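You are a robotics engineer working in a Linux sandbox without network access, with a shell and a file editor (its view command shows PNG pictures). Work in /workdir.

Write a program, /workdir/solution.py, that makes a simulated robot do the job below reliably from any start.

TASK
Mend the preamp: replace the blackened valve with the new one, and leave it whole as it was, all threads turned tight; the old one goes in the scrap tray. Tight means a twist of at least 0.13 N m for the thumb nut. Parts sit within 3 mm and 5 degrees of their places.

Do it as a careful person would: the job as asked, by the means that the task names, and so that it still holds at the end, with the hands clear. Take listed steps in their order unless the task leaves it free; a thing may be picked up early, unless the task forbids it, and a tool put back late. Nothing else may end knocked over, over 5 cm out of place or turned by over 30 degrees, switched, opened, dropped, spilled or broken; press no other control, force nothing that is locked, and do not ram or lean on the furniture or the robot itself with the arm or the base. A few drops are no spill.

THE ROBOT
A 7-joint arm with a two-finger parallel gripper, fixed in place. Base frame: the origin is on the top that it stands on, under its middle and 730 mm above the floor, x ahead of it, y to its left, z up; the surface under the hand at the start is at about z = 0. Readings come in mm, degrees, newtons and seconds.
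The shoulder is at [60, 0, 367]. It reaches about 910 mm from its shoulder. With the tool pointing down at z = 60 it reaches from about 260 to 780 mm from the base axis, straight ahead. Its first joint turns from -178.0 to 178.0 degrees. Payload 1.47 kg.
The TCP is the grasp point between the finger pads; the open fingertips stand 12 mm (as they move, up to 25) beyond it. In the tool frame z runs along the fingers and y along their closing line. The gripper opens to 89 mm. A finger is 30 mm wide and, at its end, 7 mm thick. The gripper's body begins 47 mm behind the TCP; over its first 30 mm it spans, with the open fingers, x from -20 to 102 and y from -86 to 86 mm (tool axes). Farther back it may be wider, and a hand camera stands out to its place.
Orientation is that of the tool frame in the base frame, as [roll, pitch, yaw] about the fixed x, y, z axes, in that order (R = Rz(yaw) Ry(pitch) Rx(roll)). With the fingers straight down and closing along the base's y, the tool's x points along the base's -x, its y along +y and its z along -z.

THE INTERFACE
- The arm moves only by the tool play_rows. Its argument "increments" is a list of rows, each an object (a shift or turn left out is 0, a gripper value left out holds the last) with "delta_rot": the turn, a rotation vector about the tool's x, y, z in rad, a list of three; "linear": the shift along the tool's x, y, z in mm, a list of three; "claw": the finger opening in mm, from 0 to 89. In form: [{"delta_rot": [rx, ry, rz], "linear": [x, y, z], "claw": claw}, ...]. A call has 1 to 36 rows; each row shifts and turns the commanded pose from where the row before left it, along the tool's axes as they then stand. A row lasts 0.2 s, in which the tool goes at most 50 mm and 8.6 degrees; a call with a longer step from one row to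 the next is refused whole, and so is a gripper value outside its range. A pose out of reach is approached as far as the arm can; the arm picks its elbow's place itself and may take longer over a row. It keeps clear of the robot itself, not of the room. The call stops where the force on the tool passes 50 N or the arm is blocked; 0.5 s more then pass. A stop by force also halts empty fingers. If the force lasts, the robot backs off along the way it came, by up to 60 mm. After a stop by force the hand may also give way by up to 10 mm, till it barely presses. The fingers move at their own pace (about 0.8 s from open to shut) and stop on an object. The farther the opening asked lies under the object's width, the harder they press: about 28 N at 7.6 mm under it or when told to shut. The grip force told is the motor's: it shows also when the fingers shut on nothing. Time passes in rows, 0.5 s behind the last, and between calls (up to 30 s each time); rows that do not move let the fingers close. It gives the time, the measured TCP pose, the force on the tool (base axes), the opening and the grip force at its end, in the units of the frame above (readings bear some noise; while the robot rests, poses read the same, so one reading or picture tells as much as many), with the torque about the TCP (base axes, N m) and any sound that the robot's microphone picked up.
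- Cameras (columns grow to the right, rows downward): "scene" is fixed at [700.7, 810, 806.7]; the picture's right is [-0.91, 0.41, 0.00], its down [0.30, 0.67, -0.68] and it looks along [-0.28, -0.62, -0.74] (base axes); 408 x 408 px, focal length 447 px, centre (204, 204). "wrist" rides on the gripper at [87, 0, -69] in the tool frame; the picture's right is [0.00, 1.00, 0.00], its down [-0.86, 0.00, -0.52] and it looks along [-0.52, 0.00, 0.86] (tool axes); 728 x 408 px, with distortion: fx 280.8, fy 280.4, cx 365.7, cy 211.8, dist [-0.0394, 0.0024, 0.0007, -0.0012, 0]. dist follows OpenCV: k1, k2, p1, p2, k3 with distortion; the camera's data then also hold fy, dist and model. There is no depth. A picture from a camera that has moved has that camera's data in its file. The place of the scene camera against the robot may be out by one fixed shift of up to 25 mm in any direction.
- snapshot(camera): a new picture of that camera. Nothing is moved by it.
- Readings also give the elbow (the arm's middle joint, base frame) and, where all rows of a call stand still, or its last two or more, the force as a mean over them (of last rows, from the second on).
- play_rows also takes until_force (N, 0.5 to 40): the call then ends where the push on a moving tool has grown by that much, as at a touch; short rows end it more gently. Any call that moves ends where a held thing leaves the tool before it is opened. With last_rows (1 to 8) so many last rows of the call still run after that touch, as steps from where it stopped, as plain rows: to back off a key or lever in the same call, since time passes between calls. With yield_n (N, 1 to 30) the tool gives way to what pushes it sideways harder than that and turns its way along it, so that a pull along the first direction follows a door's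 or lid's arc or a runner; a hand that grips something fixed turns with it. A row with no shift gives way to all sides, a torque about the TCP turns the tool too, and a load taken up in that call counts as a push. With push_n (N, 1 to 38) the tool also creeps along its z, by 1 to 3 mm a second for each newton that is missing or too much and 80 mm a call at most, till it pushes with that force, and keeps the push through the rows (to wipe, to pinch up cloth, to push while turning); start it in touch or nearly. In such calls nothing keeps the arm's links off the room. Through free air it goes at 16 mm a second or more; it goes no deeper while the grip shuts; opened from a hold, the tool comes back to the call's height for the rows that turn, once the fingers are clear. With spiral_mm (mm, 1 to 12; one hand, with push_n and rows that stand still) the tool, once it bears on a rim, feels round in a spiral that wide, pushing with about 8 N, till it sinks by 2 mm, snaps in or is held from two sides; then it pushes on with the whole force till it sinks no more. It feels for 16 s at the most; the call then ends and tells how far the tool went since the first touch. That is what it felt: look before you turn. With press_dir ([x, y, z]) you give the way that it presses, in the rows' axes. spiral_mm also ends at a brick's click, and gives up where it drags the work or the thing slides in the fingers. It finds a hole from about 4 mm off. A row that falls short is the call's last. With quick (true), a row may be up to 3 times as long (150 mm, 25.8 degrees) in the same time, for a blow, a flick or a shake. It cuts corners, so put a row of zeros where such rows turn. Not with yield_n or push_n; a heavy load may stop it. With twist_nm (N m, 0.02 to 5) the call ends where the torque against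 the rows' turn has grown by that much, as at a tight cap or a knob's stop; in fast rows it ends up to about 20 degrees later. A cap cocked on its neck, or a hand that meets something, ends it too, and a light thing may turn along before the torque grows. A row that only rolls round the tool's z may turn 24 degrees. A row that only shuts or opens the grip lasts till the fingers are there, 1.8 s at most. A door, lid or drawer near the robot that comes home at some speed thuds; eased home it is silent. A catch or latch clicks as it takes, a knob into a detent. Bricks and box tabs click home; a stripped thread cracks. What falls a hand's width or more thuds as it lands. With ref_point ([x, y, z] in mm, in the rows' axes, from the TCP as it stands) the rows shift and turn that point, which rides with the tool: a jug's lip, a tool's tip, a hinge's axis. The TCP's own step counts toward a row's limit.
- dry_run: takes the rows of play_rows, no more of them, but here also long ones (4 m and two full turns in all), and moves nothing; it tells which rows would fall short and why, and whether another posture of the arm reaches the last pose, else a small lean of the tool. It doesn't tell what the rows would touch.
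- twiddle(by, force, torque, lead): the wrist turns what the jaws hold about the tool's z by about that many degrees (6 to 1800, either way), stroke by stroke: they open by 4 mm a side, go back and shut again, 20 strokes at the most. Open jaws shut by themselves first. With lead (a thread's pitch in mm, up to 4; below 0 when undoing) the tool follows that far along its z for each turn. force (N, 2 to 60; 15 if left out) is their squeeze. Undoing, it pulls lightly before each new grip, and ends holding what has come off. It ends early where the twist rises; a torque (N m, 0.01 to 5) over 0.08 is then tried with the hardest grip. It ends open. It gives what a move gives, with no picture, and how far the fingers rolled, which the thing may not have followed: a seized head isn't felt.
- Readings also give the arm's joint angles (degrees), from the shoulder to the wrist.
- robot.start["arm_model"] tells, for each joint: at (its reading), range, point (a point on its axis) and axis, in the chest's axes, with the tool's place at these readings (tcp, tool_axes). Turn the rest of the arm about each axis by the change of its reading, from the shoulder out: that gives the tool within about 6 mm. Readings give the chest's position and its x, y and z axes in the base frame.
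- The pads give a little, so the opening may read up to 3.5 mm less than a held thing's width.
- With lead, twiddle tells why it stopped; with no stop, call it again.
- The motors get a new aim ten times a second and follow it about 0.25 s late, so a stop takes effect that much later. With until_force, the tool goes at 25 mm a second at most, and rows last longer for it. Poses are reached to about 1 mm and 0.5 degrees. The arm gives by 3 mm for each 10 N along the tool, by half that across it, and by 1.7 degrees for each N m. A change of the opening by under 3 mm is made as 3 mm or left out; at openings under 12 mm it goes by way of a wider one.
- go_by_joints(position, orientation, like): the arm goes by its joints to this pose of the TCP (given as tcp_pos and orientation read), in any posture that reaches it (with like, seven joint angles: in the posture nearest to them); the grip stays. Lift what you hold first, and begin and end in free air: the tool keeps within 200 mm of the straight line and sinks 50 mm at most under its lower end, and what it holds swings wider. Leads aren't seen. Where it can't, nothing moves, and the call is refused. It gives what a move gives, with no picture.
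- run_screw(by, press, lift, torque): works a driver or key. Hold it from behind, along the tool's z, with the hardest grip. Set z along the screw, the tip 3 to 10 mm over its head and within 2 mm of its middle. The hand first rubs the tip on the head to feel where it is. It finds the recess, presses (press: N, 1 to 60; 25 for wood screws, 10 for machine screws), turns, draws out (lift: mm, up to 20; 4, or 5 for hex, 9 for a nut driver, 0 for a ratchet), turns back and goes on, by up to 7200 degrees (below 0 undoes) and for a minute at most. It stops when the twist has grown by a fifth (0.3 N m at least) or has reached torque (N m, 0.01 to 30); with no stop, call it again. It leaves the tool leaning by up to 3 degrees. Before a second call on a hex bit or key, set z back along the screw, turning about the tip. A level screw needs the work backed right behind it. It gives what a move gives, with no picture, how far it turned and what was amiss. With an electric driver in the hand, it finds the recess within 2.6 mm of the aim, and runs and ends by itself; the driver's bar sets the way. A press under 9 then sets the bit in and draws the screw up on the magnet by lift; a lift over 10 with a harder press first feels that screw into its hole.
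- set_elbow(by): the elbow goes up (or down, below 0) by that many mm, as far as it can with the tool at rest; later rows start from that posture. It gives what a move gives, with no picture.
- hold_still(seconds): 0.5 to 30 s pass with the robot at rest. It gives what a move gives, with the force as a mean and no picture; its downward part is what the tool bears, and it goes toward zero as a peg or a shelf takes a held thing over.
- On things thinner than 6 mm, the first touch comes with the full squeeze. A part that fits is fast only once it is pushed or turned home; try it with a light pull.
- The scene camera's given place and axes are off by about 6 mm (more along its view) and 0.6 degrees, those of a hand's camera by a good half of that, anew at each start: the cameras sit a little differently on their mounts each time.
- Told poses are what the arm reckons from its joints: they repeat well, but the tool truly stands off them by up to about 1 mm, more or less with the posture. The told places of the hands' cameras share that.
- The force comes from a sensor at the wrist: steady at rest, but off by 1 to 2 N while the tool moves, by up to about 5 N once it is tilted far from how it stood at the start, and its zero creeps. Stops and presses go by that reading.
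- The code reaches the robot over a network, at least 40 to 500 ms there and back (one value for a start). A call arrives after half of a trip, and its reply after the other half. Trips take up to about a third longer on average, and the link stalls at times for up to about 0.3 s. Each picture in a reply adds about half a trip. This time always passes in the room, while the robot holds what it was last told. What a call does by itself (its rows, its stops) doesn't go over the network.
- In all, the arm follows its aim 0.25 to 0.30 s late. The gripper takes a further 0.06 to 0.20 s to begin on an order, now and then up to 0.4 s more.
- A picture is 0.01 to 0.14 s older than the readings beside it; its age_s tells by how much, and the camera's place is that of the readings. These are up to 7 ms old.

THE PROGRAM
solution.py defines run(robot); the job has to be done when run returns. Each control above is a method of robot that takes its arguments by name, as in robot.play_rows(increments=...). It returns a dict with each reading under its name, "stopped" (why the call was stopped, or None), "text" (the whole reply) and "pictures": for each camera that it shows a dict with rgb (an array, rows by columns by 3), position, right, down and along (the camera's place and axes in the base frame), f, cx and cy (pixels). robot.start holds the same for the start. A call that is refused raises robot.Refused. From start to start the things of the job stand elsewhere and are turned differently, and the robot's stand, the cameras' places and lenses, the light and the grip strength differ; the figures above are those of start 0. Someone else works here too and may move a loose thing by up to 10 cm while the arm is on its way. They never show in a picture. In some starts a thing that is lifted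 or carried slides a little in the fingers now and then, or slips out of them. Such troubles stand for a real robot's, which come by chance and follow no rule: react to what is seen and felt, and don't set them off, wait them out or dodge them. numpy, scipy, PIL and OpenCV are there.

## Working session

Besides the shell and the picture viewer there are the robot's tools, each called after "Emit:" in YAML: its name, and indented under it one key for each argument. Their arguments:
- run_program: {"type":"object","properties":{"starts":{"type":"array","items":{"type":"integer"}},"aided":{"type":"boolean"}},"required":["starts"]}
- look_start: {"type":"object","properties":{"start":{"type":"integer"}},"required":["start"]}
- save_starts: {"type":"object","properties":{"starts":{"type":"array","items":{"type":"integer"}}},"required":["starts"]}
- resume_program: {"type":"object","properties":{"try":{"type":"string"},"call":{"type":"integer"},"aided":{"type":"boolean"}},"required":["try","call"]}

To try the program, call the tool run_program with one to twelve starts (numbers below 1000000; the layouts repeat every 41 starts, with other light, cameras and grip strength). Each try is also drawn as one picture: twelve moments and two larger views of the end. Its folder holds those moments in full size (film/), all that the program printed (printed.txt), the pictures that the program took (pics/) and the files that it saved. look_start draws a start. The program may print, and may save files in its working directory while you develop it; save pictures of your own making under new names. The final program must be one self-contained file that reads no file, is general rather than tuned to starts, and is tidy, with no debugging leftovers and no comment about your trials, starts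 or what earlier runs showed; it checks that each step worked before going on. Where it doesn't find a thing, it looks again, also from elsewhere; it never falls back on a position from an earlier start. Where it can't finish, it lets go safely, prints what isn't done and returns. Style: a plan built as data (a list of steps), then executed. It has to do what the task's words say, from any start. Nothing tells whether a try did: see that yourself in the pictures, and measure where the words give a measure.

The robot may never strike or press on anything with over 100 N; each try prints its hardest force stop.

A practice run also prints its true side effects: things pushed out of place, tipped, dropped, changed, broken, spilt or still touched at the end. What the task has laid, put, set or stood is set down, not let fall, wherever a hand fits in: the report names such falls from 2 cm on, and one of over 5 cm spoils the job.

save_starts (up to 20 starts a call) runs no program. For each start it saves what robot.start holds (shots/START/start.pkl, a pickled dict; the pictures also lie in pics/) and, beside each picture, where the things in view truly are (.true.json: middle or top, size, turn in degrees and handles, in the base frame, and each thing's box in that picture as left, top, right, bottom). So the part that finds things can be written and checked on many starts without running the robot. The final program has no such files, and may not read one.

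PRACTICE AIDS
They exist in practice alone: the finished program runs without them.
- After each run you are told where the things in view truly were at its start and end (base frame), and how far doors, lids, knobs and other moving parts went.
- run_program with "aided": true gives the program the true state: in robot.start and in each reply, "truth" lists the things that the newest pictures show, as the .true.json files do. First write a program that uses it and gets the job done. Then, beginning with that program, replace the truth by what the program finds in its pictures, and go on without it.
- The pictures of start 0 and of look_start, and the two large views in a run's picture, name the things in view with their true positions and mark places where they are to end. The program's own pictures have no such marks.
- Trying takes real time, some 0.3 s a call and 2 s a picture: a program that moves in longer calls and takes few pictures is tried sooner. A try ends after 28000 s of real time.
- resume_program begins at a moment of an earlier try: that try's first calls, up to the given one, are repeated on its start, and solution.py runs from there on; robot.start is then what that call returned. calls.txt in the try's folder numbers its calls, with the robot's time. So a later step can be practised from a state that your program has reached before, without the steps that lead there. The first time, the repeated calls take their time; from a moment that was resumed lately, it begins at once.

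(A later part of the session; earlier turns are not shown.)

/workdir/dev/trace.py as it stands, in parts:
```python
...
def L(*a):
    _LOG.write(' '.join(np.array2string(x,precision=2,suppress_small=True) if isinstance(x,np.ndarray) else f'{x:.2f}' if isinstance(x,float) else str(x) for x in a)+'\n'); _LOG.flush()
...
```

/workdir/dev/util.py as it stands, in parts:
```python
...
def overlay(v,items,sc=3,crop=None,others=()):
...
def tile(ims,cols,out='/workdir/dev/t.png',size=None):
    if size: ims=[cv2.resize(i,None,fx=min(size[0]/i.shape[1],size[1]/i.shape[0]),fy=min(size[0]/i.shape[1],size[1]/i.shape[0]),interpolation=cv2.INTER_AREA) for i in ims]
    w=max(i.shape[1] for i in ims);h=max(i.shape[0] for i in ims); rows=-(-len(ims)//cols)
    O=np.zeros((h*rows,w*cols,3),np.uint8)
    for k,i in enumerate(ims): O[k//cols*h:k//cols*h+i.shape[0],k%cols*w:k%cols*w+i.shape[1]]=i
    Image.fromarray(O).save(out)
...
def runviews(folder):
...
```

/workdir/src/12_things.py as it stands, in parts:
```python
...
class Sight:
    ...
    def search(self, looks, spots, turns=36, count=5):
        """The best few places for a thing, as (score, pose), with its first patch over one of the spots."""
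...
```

```bash
cd /workdir && for s in 4 6 9 10 12 13 14 17 18; do echo "-- $s"; grep -h 'push_home\|touch<touch<sink\|touch<touch<line_up' runs/038_start$s/trace.txt | sed -n 1,9p | awk '/push_home/{f=1} f&&/line_up/{exit} {print}' | sed -e 's/, /,/g' -e 's/stopped in row.*//' -e 's/^#[0-9]* [0-9.]* //' -e 's/<fit_new_valve//' -e 's/touch<touch<//' -e 's/az.*F / /' -e 's/Mz.*gap [0-9.]*//' -e "s/'//g"| cut -c1-120|head -5; done 2>/dev/null | head -60;  W=175 dev/ctx 039 15 "doesn't go home" 75 1 2 | grep -v 'best(1)\|look$\|travel' | cut -c1-150 | head -50
```

```text
-- 4
line_up {until_force: 3.0} [603.3,142.0,102.2]  [0.0,0.5,0.7]  STOP 
sink {until_force: 4} [603.1,139.6,101.1]  [0.0,0.6,0.3]  STOP 
sink {until_force: 4} [594.5,140.1,102.3]  [0.0,0.5,0.7]  STOP 
sink {until_force: 4} [589.9,140.4,106.1]  [0.0,0.6,-0.1]   
line_up {until_force: 3.0} [591.9,135.9,101.9]  [-0.6,0.6,0.9]  STOP 
-- 6
line_up {until_force: 3.0} [157.6,572.4,102.4]  [0.2,-0.1,0.9]  STOP 
sink {until_force: 4} [156.4,570.9,101.0]  [0.1,-1.1,1.2]  STOP 
line_up {until_force: 3.0} [163.2,601.8,133.4]  [-0.2,0.0,1.0]  STOP 
sink {until_force: 4} [159.7,602.3,121.3]  [0.2,-0.2,0.9]  STOP 
line_up {until_force: 3.0} [168.8,681.8,137.6]  [0.4,2.6,-1.4]  STOP 
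-- 9
line_up {until_force: 3.0} [588.6,333.0,101.5]  [0.2,0.2,0.2]  STOP 
sink {until_force: 4} [586.0,331.4,100.5]  [0.4,-0.2,-0.2]  STOP 
line_up {until_force: 3.0} [590.0,361.3,132.7]  [0.5,0.0,-0.2]  STOP 
sink {until_force: 4} [586.6,361.5,120.6]  [0.7,0.3,0.1]  STOP 
line_up {until_force: 3.0} [586.4,441.5,142.4]  [0.5,0.3,0.3]  STOP 
-- 10
line_up {until_force: 3.0} [115.4,583.0,102.1]  [0.0,0.2,0.2]  STOP 
sink {until_force: 4} [114.5,579.7,101.4]  [0.3,-0.1,-0.4]  STOP 
sink {until_force: 4} [112.1,578.3,102.4]  [0.2,0.7,0.2]  STOP 
sink {until_force: 4} [114.4,576.6,101.7]  [0.0,0.5,0.7]  STOP 
sink {until_force: 4} [114.0,579.7,101.6]  [0.1,0.1,0.3]  STOP 
-- 12
line_up {until_force: 3.0} [535.9,420.8,102.4]  [0.1,0.2,0.2]  STOP 
sink {until_force: 4} [533.2,420.8,100.6]  [-0.3,0.0,0.1]  STOP 
line_up {until_force: 3.0} [563.4,420.1,136.2]  [0.0,0.2,0.2]  STOP 
sink {until_force: 4} [562.3,416.7,124.2]  [0.1,-0.1,0.1]  STOP 
line_up {until_force: 3.0} [646.0,403.6,142.4]  [0.0,0.4,0.3]  STOP 
-- 13
line_up {until_force: 3.0} [570.4,-234.6,107.2]  [-0.3,-0.1,0.8]  STOP 
sink {until_force: 4} [570.2,-232.8,106.9]  [-0.3,-0.1,0.5]  STOP 
sink {until_force: 4} [570.4,-232.5,107.1]  [-0.4,0.1,0.4]  STOP 
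sink {until_force: 4} [569.5,-231.8,106.0]  [-0.5,0.3,0.3]  STOP 
sink {until_force: 8} [569.6,-232.0,106.0]  [-0.3,0.0,0.1]  STOP 
-- 14
line_up {until_force: 3.0} [549.6,254.6,102.2]  [-0.3,0.7,1.2]  STOP 
sink {until_force: 4} [549.7,251.8,99.8]  [-0.2,0.3,1.3]  STOP 
line_up {until_force: 3.0} [535.9,278.7,132.3]  [-0.8,0.4,1.5]  STOP 
sink {until_force: 4} [533.1,276.6,120.3]  [-0.5,1.0,0.6]  STOP 
line_up {until_force: 3.0} [488.8,343.0,141.9]  [-0.4,0.7,0.4]  STOP 
-- 17
line_up {until_force: 3.0} [452.4,248.2,102.7]  [-0.1,0.0,0.3]  STOP 
sink {until_force: 4} [451.4,245.5,101.8]  [0.3,0.8,0.0]  STOP 
line_up {until_force: 3.0} [472.1,265.7,132.9]  [-0.1,0.2,0.3]  STOP 
sink {until_force: 4} [469.5,268.4,120.8]  [-0.8,-0.2,0.6]  STOP 
line_up {until_force: 3.0} [526.4,324.6,141.6]  [-0.4,-0.2,0.2]  STOP 
-- 18
line_up {until_force: 3.0} [497.8,367.2,102.3]  [-0.1,0.8,0.6]  STOP 
sink {until_force: 4} [495.5,366.8,102.3]  [-0.2,0.9,0.6]  STOP 
sink {until_force: 4} [495.5,365.3,100.9]  [-0.5,0.3,0.7]  STOP 
line_up {until_force: 3.0} [498.2,395.7,132.3]  [-0.2,0.8,0.6]  STOP 
sink {until_force: 4} [494.3,395.6,120.2]  [-0.2,0.8,0.2]  STOP 
#478 764.10 press<push_home<fit_new_valve {'push_n': 24,'yield_n': 2} [501.0,389.1,99.0] az 73.30 q7 -42 F [-1.9,-2.8,21.8] Mz 0.02 gap 27.60 
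#479 764.90 press<push_home<fit_new_valve [499.0,388.3,99.0] az 73.20 q7 -42 F [1.8,1.7,6.9] Mz -0.01 gap 27.60 
#480 765.80 press<push_home<fit_new_valve [498.0,388.0,98.9] az 73.10 q7 -42 F [1.7,1.2,5.1] Mz 0.00 gap 27.60 
#481 766.60 press<push_home<fit_new_valve [496.6,386.9,99.0] az 73.10 q7 -42 F [1.1,1.4,1.5] Mz 0.01 gap 27.60 
#482 768.30 press<push_home<fit_new_valve {'push_n': 28,'yield_n': 2} [502.5,394.2,99.0] az 73.40 q7 -42 F [-4.5,-5.3,26.6] Mz -0.06 gap 27.60 
#483 769.10 press<push_home<fit_new_valve [499.6,393.0,99.0] az 73.30 q7 -41 F [1.6,1.8,6.7] Mz -0.02 gap 27.60 
#484 770.00 press<push_home<fit_new_valve [498.3,392.3,99.0] az 73.30 q7 -41 F [1.4,1.6,4.9] Mz -0.01 gap 27.60 
#485 770.80 press<push_home<fit_new_valve [497.2,391.6,99.3] az 73.20 q7 -41 F [1.0,1.5,1.9] Mz -0.01 gap 27.60 
#486 772.50 press<push_home<fit_new_valve {'push_n': 30,'yield_n': 2} [503.1,399.9,98.9] az 73.30 q7 -41 F [-3.9,-4.7,28.2] Mz -0.02 gap 27.60 
#487 773.30 press<push_home<fit_new_valve [499.6,397.7,99.0] az 73.20 q7 -40 F [1.8,2.4,7.0] Mz -0.02 gap 27.60 
#488 774.20 press<push_home<fit_new_valve [498.9,397.7,99.0] az 73.20 q7 -40 F [1.4,1.9,4.2] Mz -0.01 gap 27.60 
#489 775.00 press<push_home<fit_new_valve [498.1,397.5,98.9] az 73.20 q7 -40 F [0.9,1.9,1.7] Mz -0.01 gap 27.60 
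#490 777.10 fit_new_valve [497.4,396.8,117.9] az 73.10 q7 -40 F [0.5,1.0,-1.4] Mz 0.01 gap 27.60 
 best(25) 100 match 0.81 moved [1.44 4.31 0.07] [0.02 0.01 0.03]
 grasp [-9.82 -0.03 53.74] [-168.36 10.4 -131.16] vs home
 best(45) 236 match 0.75 moved [2.5 2.66 0.58] [ 0.09 0.02 -1.1 ]
 best(45) 236 match 0.25 moved [-2.53 -1.45 0.07] [-0.04 -0.01 1.86]
 best(45) 236 match 0.27 moved [-2.56 -7.78 -0.74] [ 0.01 0.02 -6.03]
 best(45) 236 match 0.27 moved [ 4.23 -1.57 -0.25] [ 0.03 0.02 -0.03]
 best(45) 236 match 0.47 moved [ 2.04 -5.71 -0.16] [-0. -0. -1.57]
 seen preamp True [515.83 386.87 0.58] -154.60 err [-0.5 -0.4] true z 58.0 yaw -154.0 tilt 0
#496 789.10 line_up<fit_new_valve [489.2,368.8,112.5] az 73.40 q7 -50 F [0.6,1.2,-1.2] Mz 0.01 gap 27.30 
#497 790.70 touch<touch<line_up uf3.0 [489.3,369.0,107.8] az 73.40 q7 -51 F [0.1,1.4,-1.0] Mz 0.01 gap 27.30 STOP touch@5
 best(5) 100 match 0.69 moved [-1.11 -3.53 -1.02] [0.02 0.01 0.03]
 grasp [-15.01 -0.11 58.67] [-168.34 10.4 -131.19] vs home [ 0.58 4.52 10.98]
#500 792.90 line_up<fit_new_valve [489.5,368.9,111.1] az 73.40 q7 -50 F [0.4,1.6,-1.3] Mz -0.01 gap 27.30 
#501 793.70 settle<sink<fit_new_valve [489.0,372.4,112.8] az 73.40 q7 -50 F [1.0,0.9,-0.8] Mz 0.02 gap 27.30 
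#502 794.60 settle<sink<fit_new_valve [487.6,373.1,112.2] az 73.40 q7 -50 F [0.2,1.1,-1.4] Mz -0.01 gap 27.30 
#503 795.40 settle<sink<fit_new_valve [488.8,373.1,112.3] az 73.40 q7 -50 F [0.1,1.4,-1.1] Mz -0.02 gap 27.30 
#504 797.00 touch<touch<sink uf4 [488.7,372.8,107.9] az 73.40 q7 -50 F [0.5,0.9,-0.4] Mz 0.01 gap 27.30 STOP touch@5
#505 798.70 press<push_home<fit_new_valve {'push_n': 15,'yield_n': 2} [493.3,378.1,107.9] az 73.50 q7 -50 F [-1.2,-1.5,14.7] Mz 0.02 gap 27.30 
#506 799.50 press<push_home<fit_new_valve [491.1,376.6,108.1] az 73.40 q7 -50 F [1.4,1.3,4.3] Mz 0.01 gap 27.30 
#507 800.40 press<push_home<fit_new_valve [490.8,376.6,108.1] az 73.40 q7 -50 F [0.9,1.3,2.0] Mz -0.01 gap 27.30 
#508 802.50 fit_new_valve [489.4,375.5,125.9] az 73.40 q7 -49 F [0.8,1.2,-1.8] Mz 0.00 gap 27.30 
 best(2) 100 match 0.86 moved [1.11 1.79 2.1 ] [0.11 0.13 0.19]
 grasp [-12.48 0.43 57.2 ] [-168.26 10.31 -131.41] vs home
 seen preamp True [515.48 387.32 0.83] -154.59 err [-0.8 0.1] true z 58.0 yaw -154.0 tilt 0
#514 810.10 line_up<fit_new_valve [489.5,371.1,117.8] az 73.20 q7 -52 F [0.3,1.4,-1.5] Mz -0.01 gap 27.30 
#515 812.10 touch<touch<line_up uf3.0 [489.3,370.8,107.5] az 73.20 q7 -52 F [0.2,0.8,-1.3] Mz 0.00 gap 27.30 STOP touch@7
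 best(5) 100 match 0.81 moved [ 0.09 -0.37 -0.09] [0.11 0.13 0.19]
 grasp [-13. 0.62 57.83] [-168.19 10.21 -131.63] vs home [-1.78 1.7 11.91]
#518 814.30 line_up<fit_new_valve [489.5,370.8,110.9] az 73.20 q7 -52 F [0.2,1.1,-1.3] Mz -0.01 gap 27.30 
#519 815.20 settle<sink<fit_new_valve [487.1,371.3,111.4] az 72.70 q7 -52 F [0.8,1.1,-1.4] Mz 0.01 gap 27.30 
#520 816.90 touch<touch<sink uf4 [488.0,371.6,107.5] az 72.70 q7 -52 F [0.9,0.5,-0.9] Mz 0.00 gap 27.30 STOP touch@5
 best(5) 100 match 0.84 moved [-0.02 -0.09 -0.02] [0.14 0.16 0.24]
 grasp [-13.12 0.63 57.94] [-168.1 10.1 -131.9] vs home [-0.29 -0.45 11.98]
#523 819.10 sink<fit_new_valve [486.9,371.7,111.0] az 72.70 q7 -51 F [0.5,1.0,-1.2] Mz 0.00 gap 27.30 
#524 819.90 settle<sink<fit_new_valve [487.1,372.0,112.3] az 72.50 q7 -52 F [0.4,1.4,-1.3] Mz -0.01 gap 27.30 
#525 820.80 settle<sink<fit_new_valve [487.2,371.7,111.0] az 72.50 q7 -52 F [0.1,1.4,-1.5] Mz -0.02 gap 27.30 
#526 822.20 touch<touch<sink uf4 [488.2,372.3,108.0] az 72.60 q7 -52 F [0.3,1.1,-0.5] Mz -0.01 gap 27.30 STOP touch@4
```

```bash
cd /workdir && grep -v 'search\|^$' runs/039_start15/trace.txt | sed -n '/^#398/,/^#478/p' | grep -v 'best(\|look$\|travel\|survey\|view_from' | sed -e 's/stopped in row \([0-9]*\): the force on the tool changed.*/touch@\1/' -e 's/, /,/g' -e 's/  */ /g' -e 's/<fit_new_valve//' | cut -c1-140 | tail -48
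cat > dev/q8.py <<'E'
from util import *
V=runviews('/workdir/runs/039_start15')
ims=[]
for n in [k for k in V if 330<k<500 and V[k].held is not None and V[k].tool.p[2]<115][::2][:6]:
    v=V[n]; print(n)
    ims.append(overlay(v,[(v.held,v.tool@v.grasp)],sc=4,crop=(300,130,440,280)))
tile(ims,3)
E
cd dev && python q8.py
```

```text
#398 639.20 touch<touch<get_clear {'until_force': 15} [488.7,373.8,169.1] az 157.60 q7 -116 F [0.5,0.4,-0.3] Mz -0.01 gap 27.30 
 seen preamp True [515.61 386.2 0.52] -154.42 err [-0.6 -1. ] true z 58.0 yaw -154.0 tilt 0
 seen scrap tray True [690.09 249.21 -0. ] -136.54 err [ 0.1 -2.8] true z 4.0 yaw -137.0 tilt None
 seen guard True [569.33 165. 11.24] 150.00 err [ 0.3 -1. ] true z 5.0 yaw 150.0 tilt 0
 seen left thumb nut True [479.9 479.67 0. ] 135.10 err [-0.1 -1.3] true z 7.0 yaw 28.0 tilt 0
 seen right thumb nut True [539.35 240.27 0.11] 165.05 err [ 0.3 -1.7] true z 7.0 yaw 44.0 tilt 0
#413 663.90 touch<touch<set_down {'until_force': 5} [360.6,360.3,77.9] az 26.40 q7 25 F [0.0,0.3,-0.5] Mz 0.00 gap 27.30 
#414 665.80 touch<touch<set_down {'until_force': 3.0} [360.9,360.1,69.3] az 26.40 q7 25 F [0.1,0.5,0.3] Mz 0.00 gap 27.30 STOP touch@7
#415 666.70 release<set_down<put_aside [360.5,360.3,70.0] az 26.40 q7 25 F [0.0,0.4,-0.1] Mz 0.00 gap 27.30 
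#416 667.70 grip<release<set_down [360.6,360.3,70.1] az 26.70 q7 25 F [0.0,0.3,0.2] Mz -0.01 gap 43.00 
#417 669.20 release<set_down<put_aside [360.2,359.7,114.8] az 26.70 q7 25 F [0.3,0.7,-0.2] Mz -0.01 gap 43.00 
 seen new valve True [359.16 359.43 12.09] 74.76 err [-0.8 -1.6] true z 37.0 yaw 73.0 tilt 0
 seen new valve True [359.59 359.2 12.02] 74.76 err [-0.4 -1.8] true z 37.0 yaw 73.0 tilt 0
 stripe None None [-154.0,73.0]
 seen new valve True [360.68 359.29 12.01] 74.76 err [ 0.7 -1.7] true z 37.0 yaw 73.0 tilt 0
 stripe None None [-154.0,73.0]
 seen new valve True [361.17 360.27 12.12] 74.76 err [ 1.2 -0.7] true z 37.0 yaw 73.0 tilt 0
 stripe None None [-154.0,73.0]
 seen new valve True [360.17 361.07 12.15] 74.76 err [0.2 0.1] true z 37.0 yaw 73.0 tilt 0
 stripe None None [-154.0,73.0]
 seen new valve True [359.44 360.48 12.01] 74.76 err [-0.6 -0.5] true z 37.0 yaw 73.0 tilt 0
 stripe -3.30 71.46 [-154.0,73.0]
 seen new valve True [359.71 361.04 12.06] 71.46 err [-0.3 0. ] true z 37.0 yaw 73.0 tilt 0
#451 726.40 come_down<close_on<pick_up [359.5,360.8,98.6] az -58.60 q7 109 F [-0.3,0.6,-0.3] Mz -0.01 gap 43.00 
#452 728.90 touch<touch<come_down {'until_force': 6} [359.9,361.5,66.0] az -58.60 q7 109 F [-0.3,0.4,0.3] Mz 0.00 gap 43.00 
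#453 730.70 grip<shut_on<close_on [359.9,361.5,66.1] az -58.60 q7 109 F [0.3,0.7,0.7] Mz 0.00 gap 27.60 
 hold [ 0.3 0. 54.04] [ 180. -0. -130.06]
#454 731.90 pick_up<fetch [359.9,361.1,76.1] az -58.60 q7 109 F [0.4,0.8,-0.7] Mz -0.01 gap 27.60 
#455 732.90 pick_up<fetch [359.5,360.5,111.0] az -58.60 q7 109 F [0.1,0.7,-0.8] Mz -0.01 gap 27.60 
 grasp [ 1.06 -0.12 52.89] [-180. -0.02 -130.06] vs home
 stripe 3.51 74.97 [-154.0,73.0]
 grasp [ 0.4 -0.05 54.43] [ 179.94 0.05 -132.16] vs home
 seen preamp True [515.82 387.08 0.44] -154.46 err [-0.4 -0.2] true z 58.0 yaw -154.0 tilt 0
#463 746.60 line_up [491.2,373.0,113.5] az 73.60 q7 -31 F [0.2,0.7,-0.8] Mz 0.00 gap 27.60 
#464 748.90 touch<touch<line_up {'until_force': 3.0} [491.4,373.2,102.1] az 73.60 q7 -31 F [-0.1,0.9,0.2] Mz 0.00 gap 27.60 STOP touch@8
 grasp [-14.22 -0.17 52.6 ] [-168.37 10.41 -131.13] vs home [ 7.72 12.53 13.08]
#467 751.20 line_up [490.9,373.1,105.2] az 73.60 q7 -31 F [-0.3,0.7,-0.6] Mz 0.00 gap 27.60 
#468 752.40 settle<sink [488.9,373.3,106.1] az 73.20 q7 -43 F [0.8,0.9,-1.7] Mz 0.00 gap 27.60 
#469 754.00 touch<touch<sink {'until_force': 4} [489.7,374.4,101.4] az 73.30 q7 -43 F [0.4,1.3,-0.8] Mz 0.00 gap 27.60 STOP touch@5
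#470 755.70 press<push_home {'push_n': 15,'yield_n': 2} [493.5,379.1,101.5] az 73.40 q7 -43 F [-1.0,-1.6,14.9] Mz 0.02 gap 27.60 
#471 756.50 press<push_home [491.7,377.3,101.5] az 73.30 q7 -43 F [1.8,2.1,4.6] Mz 0.01 gap 27.60 
#472 757.40 press<push_home [490.7,377.4,101.4] az 73.30 q7 -43 F [1.0,1.8,2.4] Mz 0.01 gap 27.60 
#473 759.00 press<push_home {'push_n': 20,'yield_n': 2} [496.0,383.0,99.1] az 73.40 q7 -43 F [1.7,0.7,14.2] Mz -0.03 gap 27.60 
#474 759.90 press<push_home [495.9,382.5,98.8] az 73.20 q7 -42 F [4.4,3.1,3.4] Mz -0.03 gap 27.60 
#475 760.70 press<push_home [496.0,382.2,98.8] az 73.30 q7 -42 F [4.2,3.2,2.5] Mz -0.02 gap 27.60 
#476 761.60 press<push_home [496.3,382.2,98.8] az 73.30 q7 -42 F [3.7,1.6,2.2] Mz -0.02 gap 27.60 
#477 762.40 press<push_home [496.3,382.2,98.8] az 73.30 q7 -42 F [4.2,2.1,0.2] Mz -0.03 gap 27.60 
#478 764.10 press<push_home {'push_n': 24,'yield_n': 2} [501.0,389.1,99.0] az 73.30 q7 -42 F [-1.9,-2.8,21.8] Mz 0.02 gap 27.60 
339
349
371
412
466
```

View /workdir/dev/t.png

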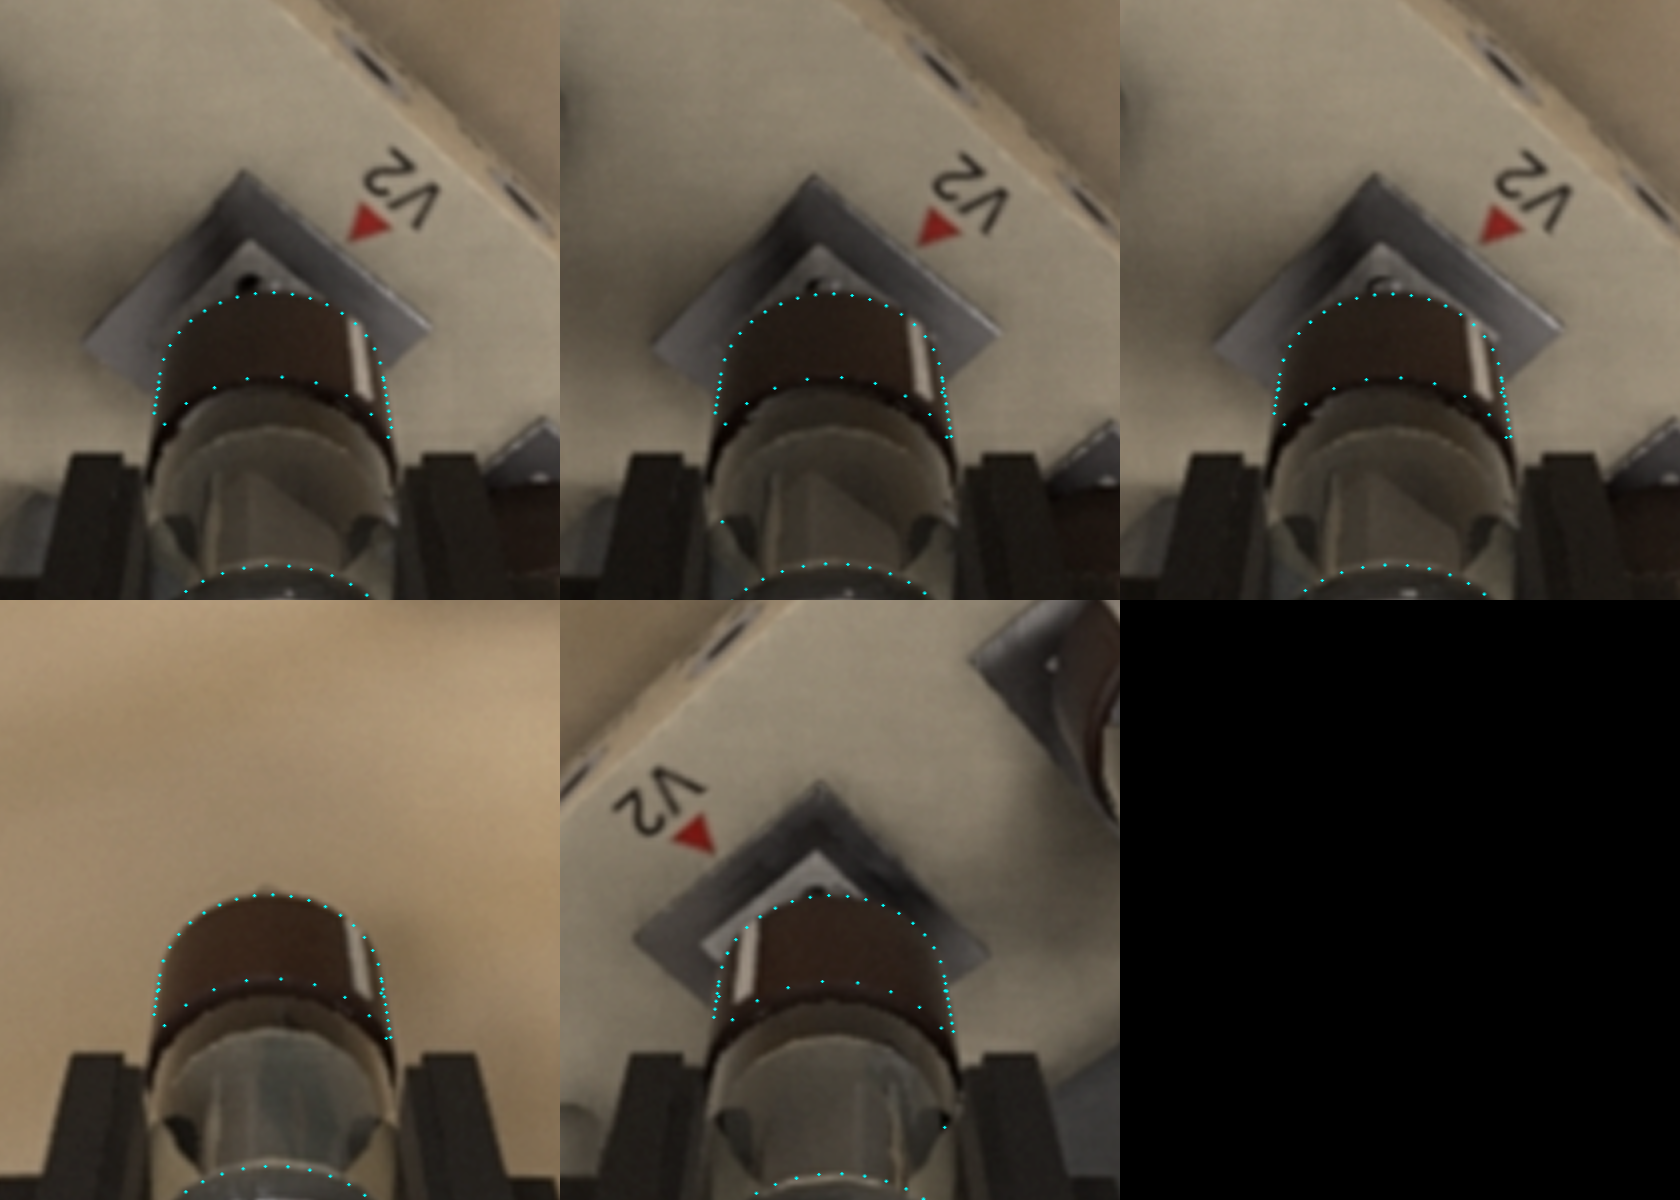

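```bash
cd /workdir && for d in runs/03[3-9]_start*; do python3 - "$d" <<'E'
import sys,re
d=sys.argv[1]
try: L=open(d+'/trace.txt').read().split('== fit the new valve')[1].split('\n==')[0].split('\n')
except Exception: sys.exit()
o=[];rim=None
for l in L:
    m=re.search(r'\[([-\d.]+), ([-\d.]+), ([-\d.]+)\] az.*F \[([-\d.]+), ([-\d.]+), ([-\d.]+)\]',l)
    if not m: continue
    z=float(m[3]);fz=float(m[6])
    if 'touch<line_up' in l: rim=z; o.append('|')
    elif rim is None: continue
    elif 'touch<sink' in l: o.append(f's{rim-z:.1f}')
    elif 'push_n' in l: o.append(f"P{re.search(r'push_n.: (.[0-9]?)',l)[1]}:{rim-z:.1f}({fz:.0f}){'*' if 'snap' in l else ''}")
    elif 'snap' in l: o.append(f'*{rim-z:.1f}')
print(d[5:],' '.join(o)[:190])
E
done
```

```text
034_start0 | P24:11.9(1)*
034_start1 | P24:12.0(1)*
034_start2 | P24:2.5(8) P24:2.6(8) P24:0.9(10) | P24:6.1(2) P24:7.2(1)
034_start3 | P24:11.8(1)*
034_start7 | P24:8.2(8) P24:13.6(1)*
035_start0 | s1.7 *11.9
035_start2 | s2.1 s1.6
035_start3 | s0.3 s1.3 s4.4 s4.2 | s1.2 s2.9 *12.1
035_start5 | s1.2 *12.2
035_start7 | s1.2 *12.1
035_start8 | s1.4 *11.9
038_start10 | s0.7 P15:3.0(12) P20:7.1(18) P24:7.6(20) P28:7.7(25) P30:8.0(27) s-0.3 P15:-0.2(14) P20:0.2(18) P24:0.5(24) P28:0.3(26) P30:0.2(28) s0.4 s0.5 s0.4 s1.6 P15:6.5(12) P20:12.2(14)*
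038_start12 | s1.8 P15:7.5(12) P20:12.1(15)*
038_start13 | s0.3 s0.1 s1.2 s1.2 s0.3 s0.4 s1.5 P15:2.3(14) P20:3.0(18) P24:6.3(20) P28:6.9(26) P30:8.0(29) s7.1 P15:7.0(12) P20:7.8(19) P24:12.8(15)*
038_start14 | s2.4 P15:7.3(13) P20:11.6(17)*
038_start17 | s0.9 P15:1.7(12) P20:3.2(17) P24:6.5(22) P28:7.6(26) P30:12.7(30)*
038_start18 | s0.0 s1.4 P15:7.0(11) P20:12.2(11)*
038_start4 | s1.1 P15:5.8(9) P20:8.4(18) P24:11.5(23) *12.0 P28:12.5(24) P30:12.8(26) s-0.1 P15:0.3(14) P20:0.9(19) P24:1.0(22) P28:1.0(28) P30:1.2(28) s-3.9 P15:1.2(15) P20:1.3(18) P24:1.2(21) P28:1.2
038_start6 | s1.4 P15:7.1(12) P20:11.8(12)*
038_start9 | s1.0 P15:5.5(10) P20:7.2(17) P24:12.1(23)*
039_start11 | s1.2 P15:6.3(13) P20:11.9(10)*
039_start15 | s-0.1 s0.1 s0.8 P15:1.8(13) | s0.0 s1.5 P15:1.5(12) | s1.3 P15:1.5(12) | s0.7 P15:0.6(15) P20:3.0(14) P24:3.1(22) P28:3.1(27) P30:3.2(28) | s-0.1 P15:-0.1(15) | s0.0 s-0.5 s1.2 P15:0.8(13)
```

```bash
cd /workdir && cat > dev/push <<'E'
#!/usr/bin/env python3
import sys,re,glob
for d in sorted(sum((glob.glob(f'/workdir/runs/{a}_start*') for a in sys.argv[1:]),[])):
    try: L=open(d+'/trace.txt').read().split('== fit the new valve')[1].split('\n==')[0].split('\n')
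    except Exception: continue
    o=[];rim=None
    for l in L:
        m=re.search(r'\[([-\d.]+), ([-\d.]+), ([-\d.]+)\] az ([-\d.]+).*F \[([-\d.]+), ([-\d.]+), ([-\d.]+)\] Mz ([-\d.]+)',l)
        if not m: continue
        z=float(m[3]);fz=float(m[7]);az=float(m[4])
        if 'touch<line_up' in l: rim=z; az0=az; o.append('|')
        elif rim is None: continue
        elif 'touch<sink' in l: o.append(f's{rim-z:.1f}')
        elif 'push_n' in l: o.append(f"P{re.search(r'push_n.: (.[0-9]?)',l)[1]}:{rim-z:.1f}(M{float(m[8])*100:.0f},a{az-az0:.1f}){'*' if 'snap' in l else ''}")
        elif 'snap' in l: o.append(f'*{rim-z:.1f}')
    print(d.split('/')[-1],' '.join(o)[:230])
E
chmod +x dev/push; dev/push 038 039; head -c 600 runs/039_start15/calls.txt; grep -n '^353\|^352' runs/039_start15/calls.txt | cut -c1-200
```

```text
038_start10 | s0.7 P15:3.0(M-11,a-0.5) P20:7.1(M-24,a-1.2) P24:7.6(M-21,a-1.3) P28:7.7(M-21,a-1.3) P30:8.0(M-17,a-1.2) s-0.3 P15:-0.2(M-5,a-0.4) P20:0.2(M-4,a-0.4) P24:0.5(M-3,a-0.3) P28:0.3(M-1,a-0.3) P30:0.2(M0,a-0.3) s0.4 s0.5 s0.4 s1.6 P1
038_start12 | s1.8 P15:7.5(M-3,a-0.1) P20:12.1(M1,a-0.1)*
038_start13 | s0.3 s0.1 s1.2 s1.2 s0.3 s0.4 s1.5 P15:2.3(M-11,a-0.6) P20:3.0(M-14,a-0.8) P24:6.3(M-39,a-1.0) P28:6.9(M-25,a-1.3) P30:8.0(M-6,a-1.2) s7.1 P15:7.0(M-24,a-0.1) P20:7.8(M-26,a0.0) P24:12.8(M-16,a-0.3)*
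038_start14 | s2.4 P15:7.3(M-3,a-0.1) P20:11.6(M-1,a-0.2)*
038_start17 | s0.9 P15:1.7(M19,a0.7) P20:3.2(M19,a0.7) P24:6.5(M28,a1.8) P28:7.6(M31,a1.6) P30:12.7(M10,a1.5)*
038_start18 | s0.0 s1.4 P15:7.0(M11,a0.3) P20:12.2(M12,a0.2)*
038_start4 | s1.1 P15:5.8(M-13,a-0.5) P20:8.4(M-3,a-0.4) P24:11.5(M0,a-0.1) *12.0 P28:12.5(M4,a-0.1) P30:12.8(M0,a0.1) s-0.1 P15:0.3(M6,a-0.2) P20:0.9(M6,a-0.2) P24:1.0(M-3,a0.2) P28:1.0(M3,a0.2) P30:1.2(M3,a0.2) s-3.9 P15:1.2(M5,a0.1) P20:1
038_start6 | s1.4 P15:7.1(M5,a0.2) P20:11.8(M2,a0.3)*
038_start9 | s1.0 P15:5.5(M17,a0.5) P20:7.2(M22,a0.4) P24:12.1(M15,a0.2)*
039_start11 | s1.2 P15:6.3(M-12,a-0.2) P20:11.9(M-13,a-0.1)*
039_start15 | s-0.1 s0.1 s0.8 P15:1.8(M13,a0.3) | s0.0 s1.5 P15:1.5(M10,a0.7) | s1.3 P15:1.5(M12,a0.8) | s0.7 P15:0.6(M2,a-0.2) P20:3.0(M-3,a-0.2) P24:3.1(M2,a-0.3) P28:3.1(M-6,a-0.2) P30:3.2(M-2,a-0.3) | s-0.1 P15:-0.1(M2,a0.1) | s0.0 s-0.5 
1 1.4 s play_rows
2 3.7 s go_by_joints
3 5.9 s go_by_joints
4 7.1 s hold_still
5 7.2 s snapshot
6 9.7 s go_by_joints
7 10.8 s hold_still
8 10.9 s snapshot
9 13.4 s go_by_joints
10 14.5 s hold_still
11 14.6 s snapshot
12 21.1 s go_by_joints
13 22.6 s play_rows
14 23.7 s hold_still
15 23.8 s snapshot
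16 25.4 s play_rows
17 26.6 s play_rows
18 27.7 s hold_still
19 27.8 s snapshot
20 29.4 s play_rows
21 30.2 s play_rows
22 31.3 s hold_still
23 31.4 s snapshot
24 33.1 s play_rows
25 34.3 s play_rows
26 35.5 s hold_still
27 35.6 s snapshot
28 39.4 s go_by_joints
29 40.7 s play_rows
30 41.5 s play_ro352:352 584.0 s play_rows
353:353 585.7 s play_rows
```

```bash
cd /workdir && python3 - <<'E'
import glob,re,numpy as np
from scipy.spatial.transform import Rotation as Ro
for f in sorted(glob.glob('runs/0[23]*/trace.txt')):
    prev=None;L=open(f).read().split('\n');step=''
    for i,l in enumerate(L):
        if l.startswith('=='): step=l
        m=re.match(r'\s+(grasp|hold) \[(.*?)\] \[(.*?)\]',l)
        if not m: continue
        p=np.array(m[2].split(),float);R=Ro.from_euler('xyz',np.array(m[3].split(),float),degrees=True)
        if m[1]=='grasp' and prev is not None:
            a=np.degrees(np.arccos(np.clip(R.apply([0,0,1])@prev[1].apply([0,0,1]),-1,1)))
            if a>2 or np.linalg.norm(p-prev[0])>4:
                ms=[re.search(r'match (\S+)',x)[1] for x in L[i-2:i] if 'match' in x]
                print(f[5:-10],step[3:30],round(a,1),(p-prev[0]).round(1),ms,'H' if 'vs home [' in l else '')
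        prev=(p,R)
E
```

```text
024_start0 fit the new valve 6 2.5 [1.4 0.3 2.5] ['0.98'] 
026_start0 fit the new valve 9 2.1 [-0.2  0.   0. ] ['0.93'] 
026_start7 fit the new valve 11 2.5 [ 1.  -0.2  1.1] ['0.89'] 
026_start7 fit the new valve 11 2.4 [-0.3  0.   2.4] ['0.96'] 
030_start5 fit the new valve 9 15.5 [-13.2   0.5  -2.9] ['0.75', '0.89'] H
030_start7 fit the new valve 10 2.6 [2.  0.  0.2] ['0.64', '0.85'] H
034_start0 fit the new valve 8 0.2 [-8.1  0.8  3.6] ['0.92'] 
034_start0 fit the new valve 8 0.1 [-0.6  0.   4.1] ['0.95'] 
034_start2 fit the new valve 10 12.9 [-11.6  -0.4  -3.2] ['0.56', '0.67'] H
034_start2 fit the new valve 10 0.1 [ 0.1  0.4 -6.5] ['0.73'] 
034_start2 fit the new valve 10 16.2 [13.2 -0.   7.9] ['0.65', '0.86'] 
034_start2 fit the new valve 10 0.1 [-4.2  0.4  3. ] ['0.72'] 
038_start10 fit the new valve 10 0.1 [-1.5  0.7  5.7] ['0.75'] 
038_start10 fit the new valve 10 0.0 [ 2.  -0.4 -6.8] ['0.79'] 
038_start13 fit the new valve 9 0.2 [0.  0.4 4.1] ['0.86'] 
038_start13 fit the new valve 9 0.0 [ 0.8 -0.6 -5.9] ['0.66'] 
038_start4 fit the new valve 9 0.0 [-7.8  0.2  7.7] ['0.76'] 
038_start4 fit the new valve 9 0.2 [-3.9 -0.5  6.4] ['0.75'] 
038_start4 fit the new valve 9 0.2 [  7.4   0.6 -10. ] ['0.82'] 
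039_start11 fit the new valve 15 0.5 [3.  2.  1.9] ['0.71'] 
039_start15 fit the new valve 20 15.6 [-14.6  -0.1  -1.8] ['0.62', '0.82'] H
039_start15 fit the new valve 20 0.0 [4.4 0.1 1.1] ['0.81'] 
039_start15 fit the new valve 20 0.0 [-5.2 -0.1  4.9] ['0.69'] H
```

```bash
cd /workdir && sed -n '/^def find_edges/,$p' src/10_fit.py; cat src/14_ground.py
```

```text
def find_edges(view, uv, normals, span):
    """The offset along each normal to the likeliest edge within a span, and its strength."""
    steps = np.arange(-span - 1.5, span + 1.6, 0.5)
    tangents = normals[:, ::-1] * (1, -1)
    lines = uv[:, None] + steps[:, None] * normals[:, None]
    profile = sum(view.sample(view.tone, lines + side * tangents[:, None]) for side in (-0.8, 0, 0.8)) / 3
    slope = np.linalg.norm(profile[:, 2:] - profile[:, :-2], axis=2)
    before, middle, after = slope[:, :-2], slope[:, 1:-1], slope[:, 2:]
    offsets = steps[2:-2]
    score = np.where((middle >= before) & (middle > after), np.sqrt(middle), 0)
    score = score * np.exp(-0.5 * (offsets / (0.8 * span)) ** 2)
    at = np.arange(len(uv)), score.argmax(1)
    bend = np.minimum(before[at] - 2 * middle[at] + after[at], -1e-6)
    offset = offsets[at[1]] + np.clip(0.25 * (before[at] - after[at]) / bend, -0.25, 0.25)
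    return offset, np.where(score[at] > 0, middle[at], 0)


def edge_rows(view, model, pose, span):
    """A model's visible edge points: their offsets in pixels, weights and derivatives.

    The derivatives are by the model's pose and by the camera's mount, each in its own axes.
    """
    camera = view.camera
    eye = pose.local(camera.p)
    points, tangents = model.edges(eye)
    world = pose(points)
    keep = view.shows(world, margin=span + 2, owner=model) & ~model.hides(eye, points)
    points, tangents, seen = points[keep], tangents[keep], camera.local(world[keep])
    if not len(points):
        return np.zeros(0), np.zeros(0), np.zeros((0, 12))
    to_camera = camera.R.T @ pose.R
    uv = view.pixels(seen)
    slopes = np.stack([view.pixels(seen + 0.01 * axis) - uv for axis in np.eye(3)], -1) / 0.01
    along = unit(np.einsum("nij,nj->ni", slopes, tangents @ to_camera.T))
    normals = along[:, ::-1] * (1, -1)
    offset, strength = find_edges(view, uv, normals, span)
    by_camera = np.einsum("ni,nij->nj", normals, slopes)
    by_model = by_camera @ to_camera
    rows = np.hstack([by_model, np.cross(points, by_model), -by_camera, -np.cross(seen, by_camera)])
    return offset, np.clip((strength - 0.15) / 0.6, 0, 1), rows


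FREE = 1e4
ON_BENCH = vec(FREE, FREE, 1e-3, 1e-5, 1e-5, FREE)
NEAR_BENCH = vec(FREE, FREE, 1.0, 0.002, 0.002, FREE)
ROUND_ON_BENCH = vec(FREE, FREE, 0.3, 1e-5, 1e-5, 1e-5)
AT_HOME = vec(0.4, 0.4, 5, 1e-5, 1e-5, 1e-5)
NEAR_HOME = vec(4, 4, 5, 0.01, 0.04, 0.04)
IN_JAWS = vec(3, 0.7, 2, 0.003, 0.04, 0.008)
MOUNT_SLACK = vec(4, 4, 4, 0.008, 0.008, 0.008)
POSE_SLACK = vec(0.25, 0.25, 0.25, 0.0006, 0.0006, 0.0006)


def fit(views, model, pose, slack=ON_BENCH, spans=(5, 4, 3, 2, 2, 1.5), axes=None, calibrate=False):
    """Move a model till its edges lie on those of the views.

    slack says how far the pose may stray from the guess, along and about some axes (by default its own).
    With calibrate, the views' shared mount is fitted as well.
    Returns the pose and the share of the model's edge points that found an edge.
    """
    guess, mount, match = pose, views[0].mount, 0.0
    count = 12 if calibrate else 6
    spread = np.eye(12)
    if axes is not None:
        spread[:3, :3] = spread[3:6, 3:6] = guess.R.T @ axes
    prior = (spread * np.r_[slack, MOUNT_SLACK] ** -2.0 @ spread.T)[:count, :count]
    for span in spans:
        strayed = np.r_[guess.R.T @ (pose.p - guess.p), turn_between(guess.R, pose.R), mount]
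        normal, pull = prior, -prior @ strayed[:count]
        found = []
        for view in views:
            offset, weight, rows = edge_rows(view, model, pose, span)
            found.append((np.abs(offset) < 1.0) & (weight > 0.1))
            weight = weight / (1 + (offset / (0.35 * span)) ** 2) / (0.4 * span) ** 2
            block, wish = rows.T @ (rows * weight[:, None]), rows.T @ (weight * offset)
            if len(views) > 1:
                # Each view's own pose is a little off, which limits what it can tell.
                lost = block[:, 6:] @ np.linalg.inv(block[6:, 6:] + np.diag(POSE_SLACK ** -2.0))
                block, wish = block - lost @ block[6:], wish - lost @ wish[6:]
            normal, pull = normal + block[:count, :count], pull + wish[:count]
        step = np.linalg.solve(normal, pull)
        pose = pose.nudged(step[:6])
        if calibrate:
            mount += step[6:]
        found = np.concatenate(found)
        match = found.sum() / max(len(found), 12)
    return pose, match


def best_fit(views, model, guesses, slack, axes=None):
    """The fit that matches best from some guesses, of which the likeliest come first."""
    best = guesses[0], 0.0
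    for guess in guesses:
        best = max(best, fit(views, model, guess, slack, axes=axes), key=lambda entry: entry[1])
        if best[1] > 0.85:
            break
    return best


# ------------------------------------------------------------------ the bench

class Ground:
    """A map of the bench: where it is bare, and how high whatever else stands on it may be."""

    CELL, SIZE, WORKING_ROOM = 5.0, 440, 200.0
    LEVELS = (0, 25, 55, 80, 110, 140, 170, 200, 235, 275)

    def __init__(self, sight, things):
        axis = (np.arange(self.SIZE) - self.SIZE / 2) * self.CELL
        self.cells = grid(axis, axis, 0)
        like = {name: self.mapped(sight.each((name,), self.cells)[0] > 0.4).any(0)
                for name in ("wood", "mat", "cloth", "beech", "paper")}
        seen = self.mapped(sight.each(("wood",), self.cells)[1] > 0.5)
        hidden = self.mapped(np.array([self.hidden(view, things) for view in sight.views]))
        bare = like["wood"] | like["mat"] | like["cloth"]
        clutter = ndimage.binary_opening(~bare & ((seen & ~hidden).any(0) | ~seen.any(0)), np.ones((3, 3)))
        bulky = ndimage.binary_opening(clutter & ~like["beech"], np.ones((6, 6)))
        stand = self.mapped((np.abs(self.cells[:, 0] + 12) < 190) & (np.abs(self.cells[:, 1]) < 178))
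        self.heights = np.max([25.0 * clutter, 55.0 * bulky, 110.0 * stand], 0)

        # Leaflets lean back from one side of the mat, and the bench's working room lies across from them.
        # The floor looks like the bench's wood, so elsewhere the bench counts only as far as things stand on it.
        mat = self.cells[self.largest(like["mat"]).ravel()]
        middle, (length, width), angle = cv2.minAreaRect(mat[:, :2].astype(np.float32))
        feet = np.vstack([mat] + [pose(model.skin(60)) for model, pose in things])
        sides, reaches = [], np.zeros(4)
        for quarter, (ahead, aside) in enumerate([(length, width), (width, length)] * 2):
            side = flat_pose(middle, angle + 90 * quarter) @ Pose(vec(ahead / 2, 0, 0))
            beyond, along, _ = self.mapped(side.local(self.cells).T)
            abreast = np.abs(along) < aside / 2 + 15
            sides.append(beyond)
            reaches[quarter] = max(reaches[quarter], side.local(feet)[:, 0].max() + 20)
            if (like["paper"] & clutter)[abreast & (np.abs(beyond - 150) < 150)].mean() > 0.25:
                foot = min((d for d in range(-80, 0, 5) if clutter[abreast & (np.abs(beyond - d) < 5)].mean() > 0.45),
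                           default=0)
                slope = np.clip(1.45 * (beyond - foot) + 10, 0, 270)
                self.heights = np.maximum(self.heights, (abreast | clutter) * slope)
                reaches[quarter - 2] = max(reaches[quarter - 2], self.WORKING_ROOM)
        on_bench = np.all(np.array(sides) < reaches[:, None, None], 0)
        self.gaps = np.array([self.distances(self.heights > level) for level in self.LEVELS[:-1]])
        surface = ndimage.binary_closing(like["wood"] | like["mat"], np.ones((3, 3)))
        self.room = self.distances(~(surface & on_bench & (self.heights == 0)))

    def mapped(self, values):
        return values.reshape(*values.shape[:-1], self.SIZE, self.SIZE)

    def index(self, points):
        index = np.round(points[..., :2] / self.CELL + self.SIZE / 2).astype(int).clip(0, self.SIZE - 1)
        return index[..., 0], index[..., 1]

    def distances(self, region):
        """For each cell, how far it lies from a region."""
        return cv2.distanceTransform((~region).astype(np.uint8), cv2.DIST_L2, 5).clip(0, 1e3) * self.CELL

    def hidden(self, view, things):
        """Which cells the view can't see for the things."""
        hidden = np.zeros(len(self.cells), bool)
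        for model, pose in things:
            near = np.linalg.norm(self.cells - pose.p, axis=1) < 350
            hidden[near] |= model.hides(pose.local(view.camera.p), pose.local(self.cells[near]), grow=10)
        return hidden

    @staticmethod
    def largest(region):
        """The largest piece of a region, with its thin lines filled in."""
        solid = ndimage.binary_closing(ndimage.binary_opening(region, np.ones((3, 3))), iterations=2)
        labels, count = ndimage.label(solid)
        if not count:
            raise Failed("the mat is not to be seen")
        return labels == 1 + np.bincount(labels.ravel())[1:].argmax()

    def distance(self, points):
        """How far each point lies from whatever stands on the bench."""
        index = self.index(points)
        return np.min([np.hypot(gaps[index], np.maximum(points[..., 2] - top, 0))
                       for gaps, top in zip(self.gaps, self.LEVELS[1:])], 0)

    def room_at(self, points):
        """How far the bare bench stretches round each point."""
        return self.room[self.index(points)]
```

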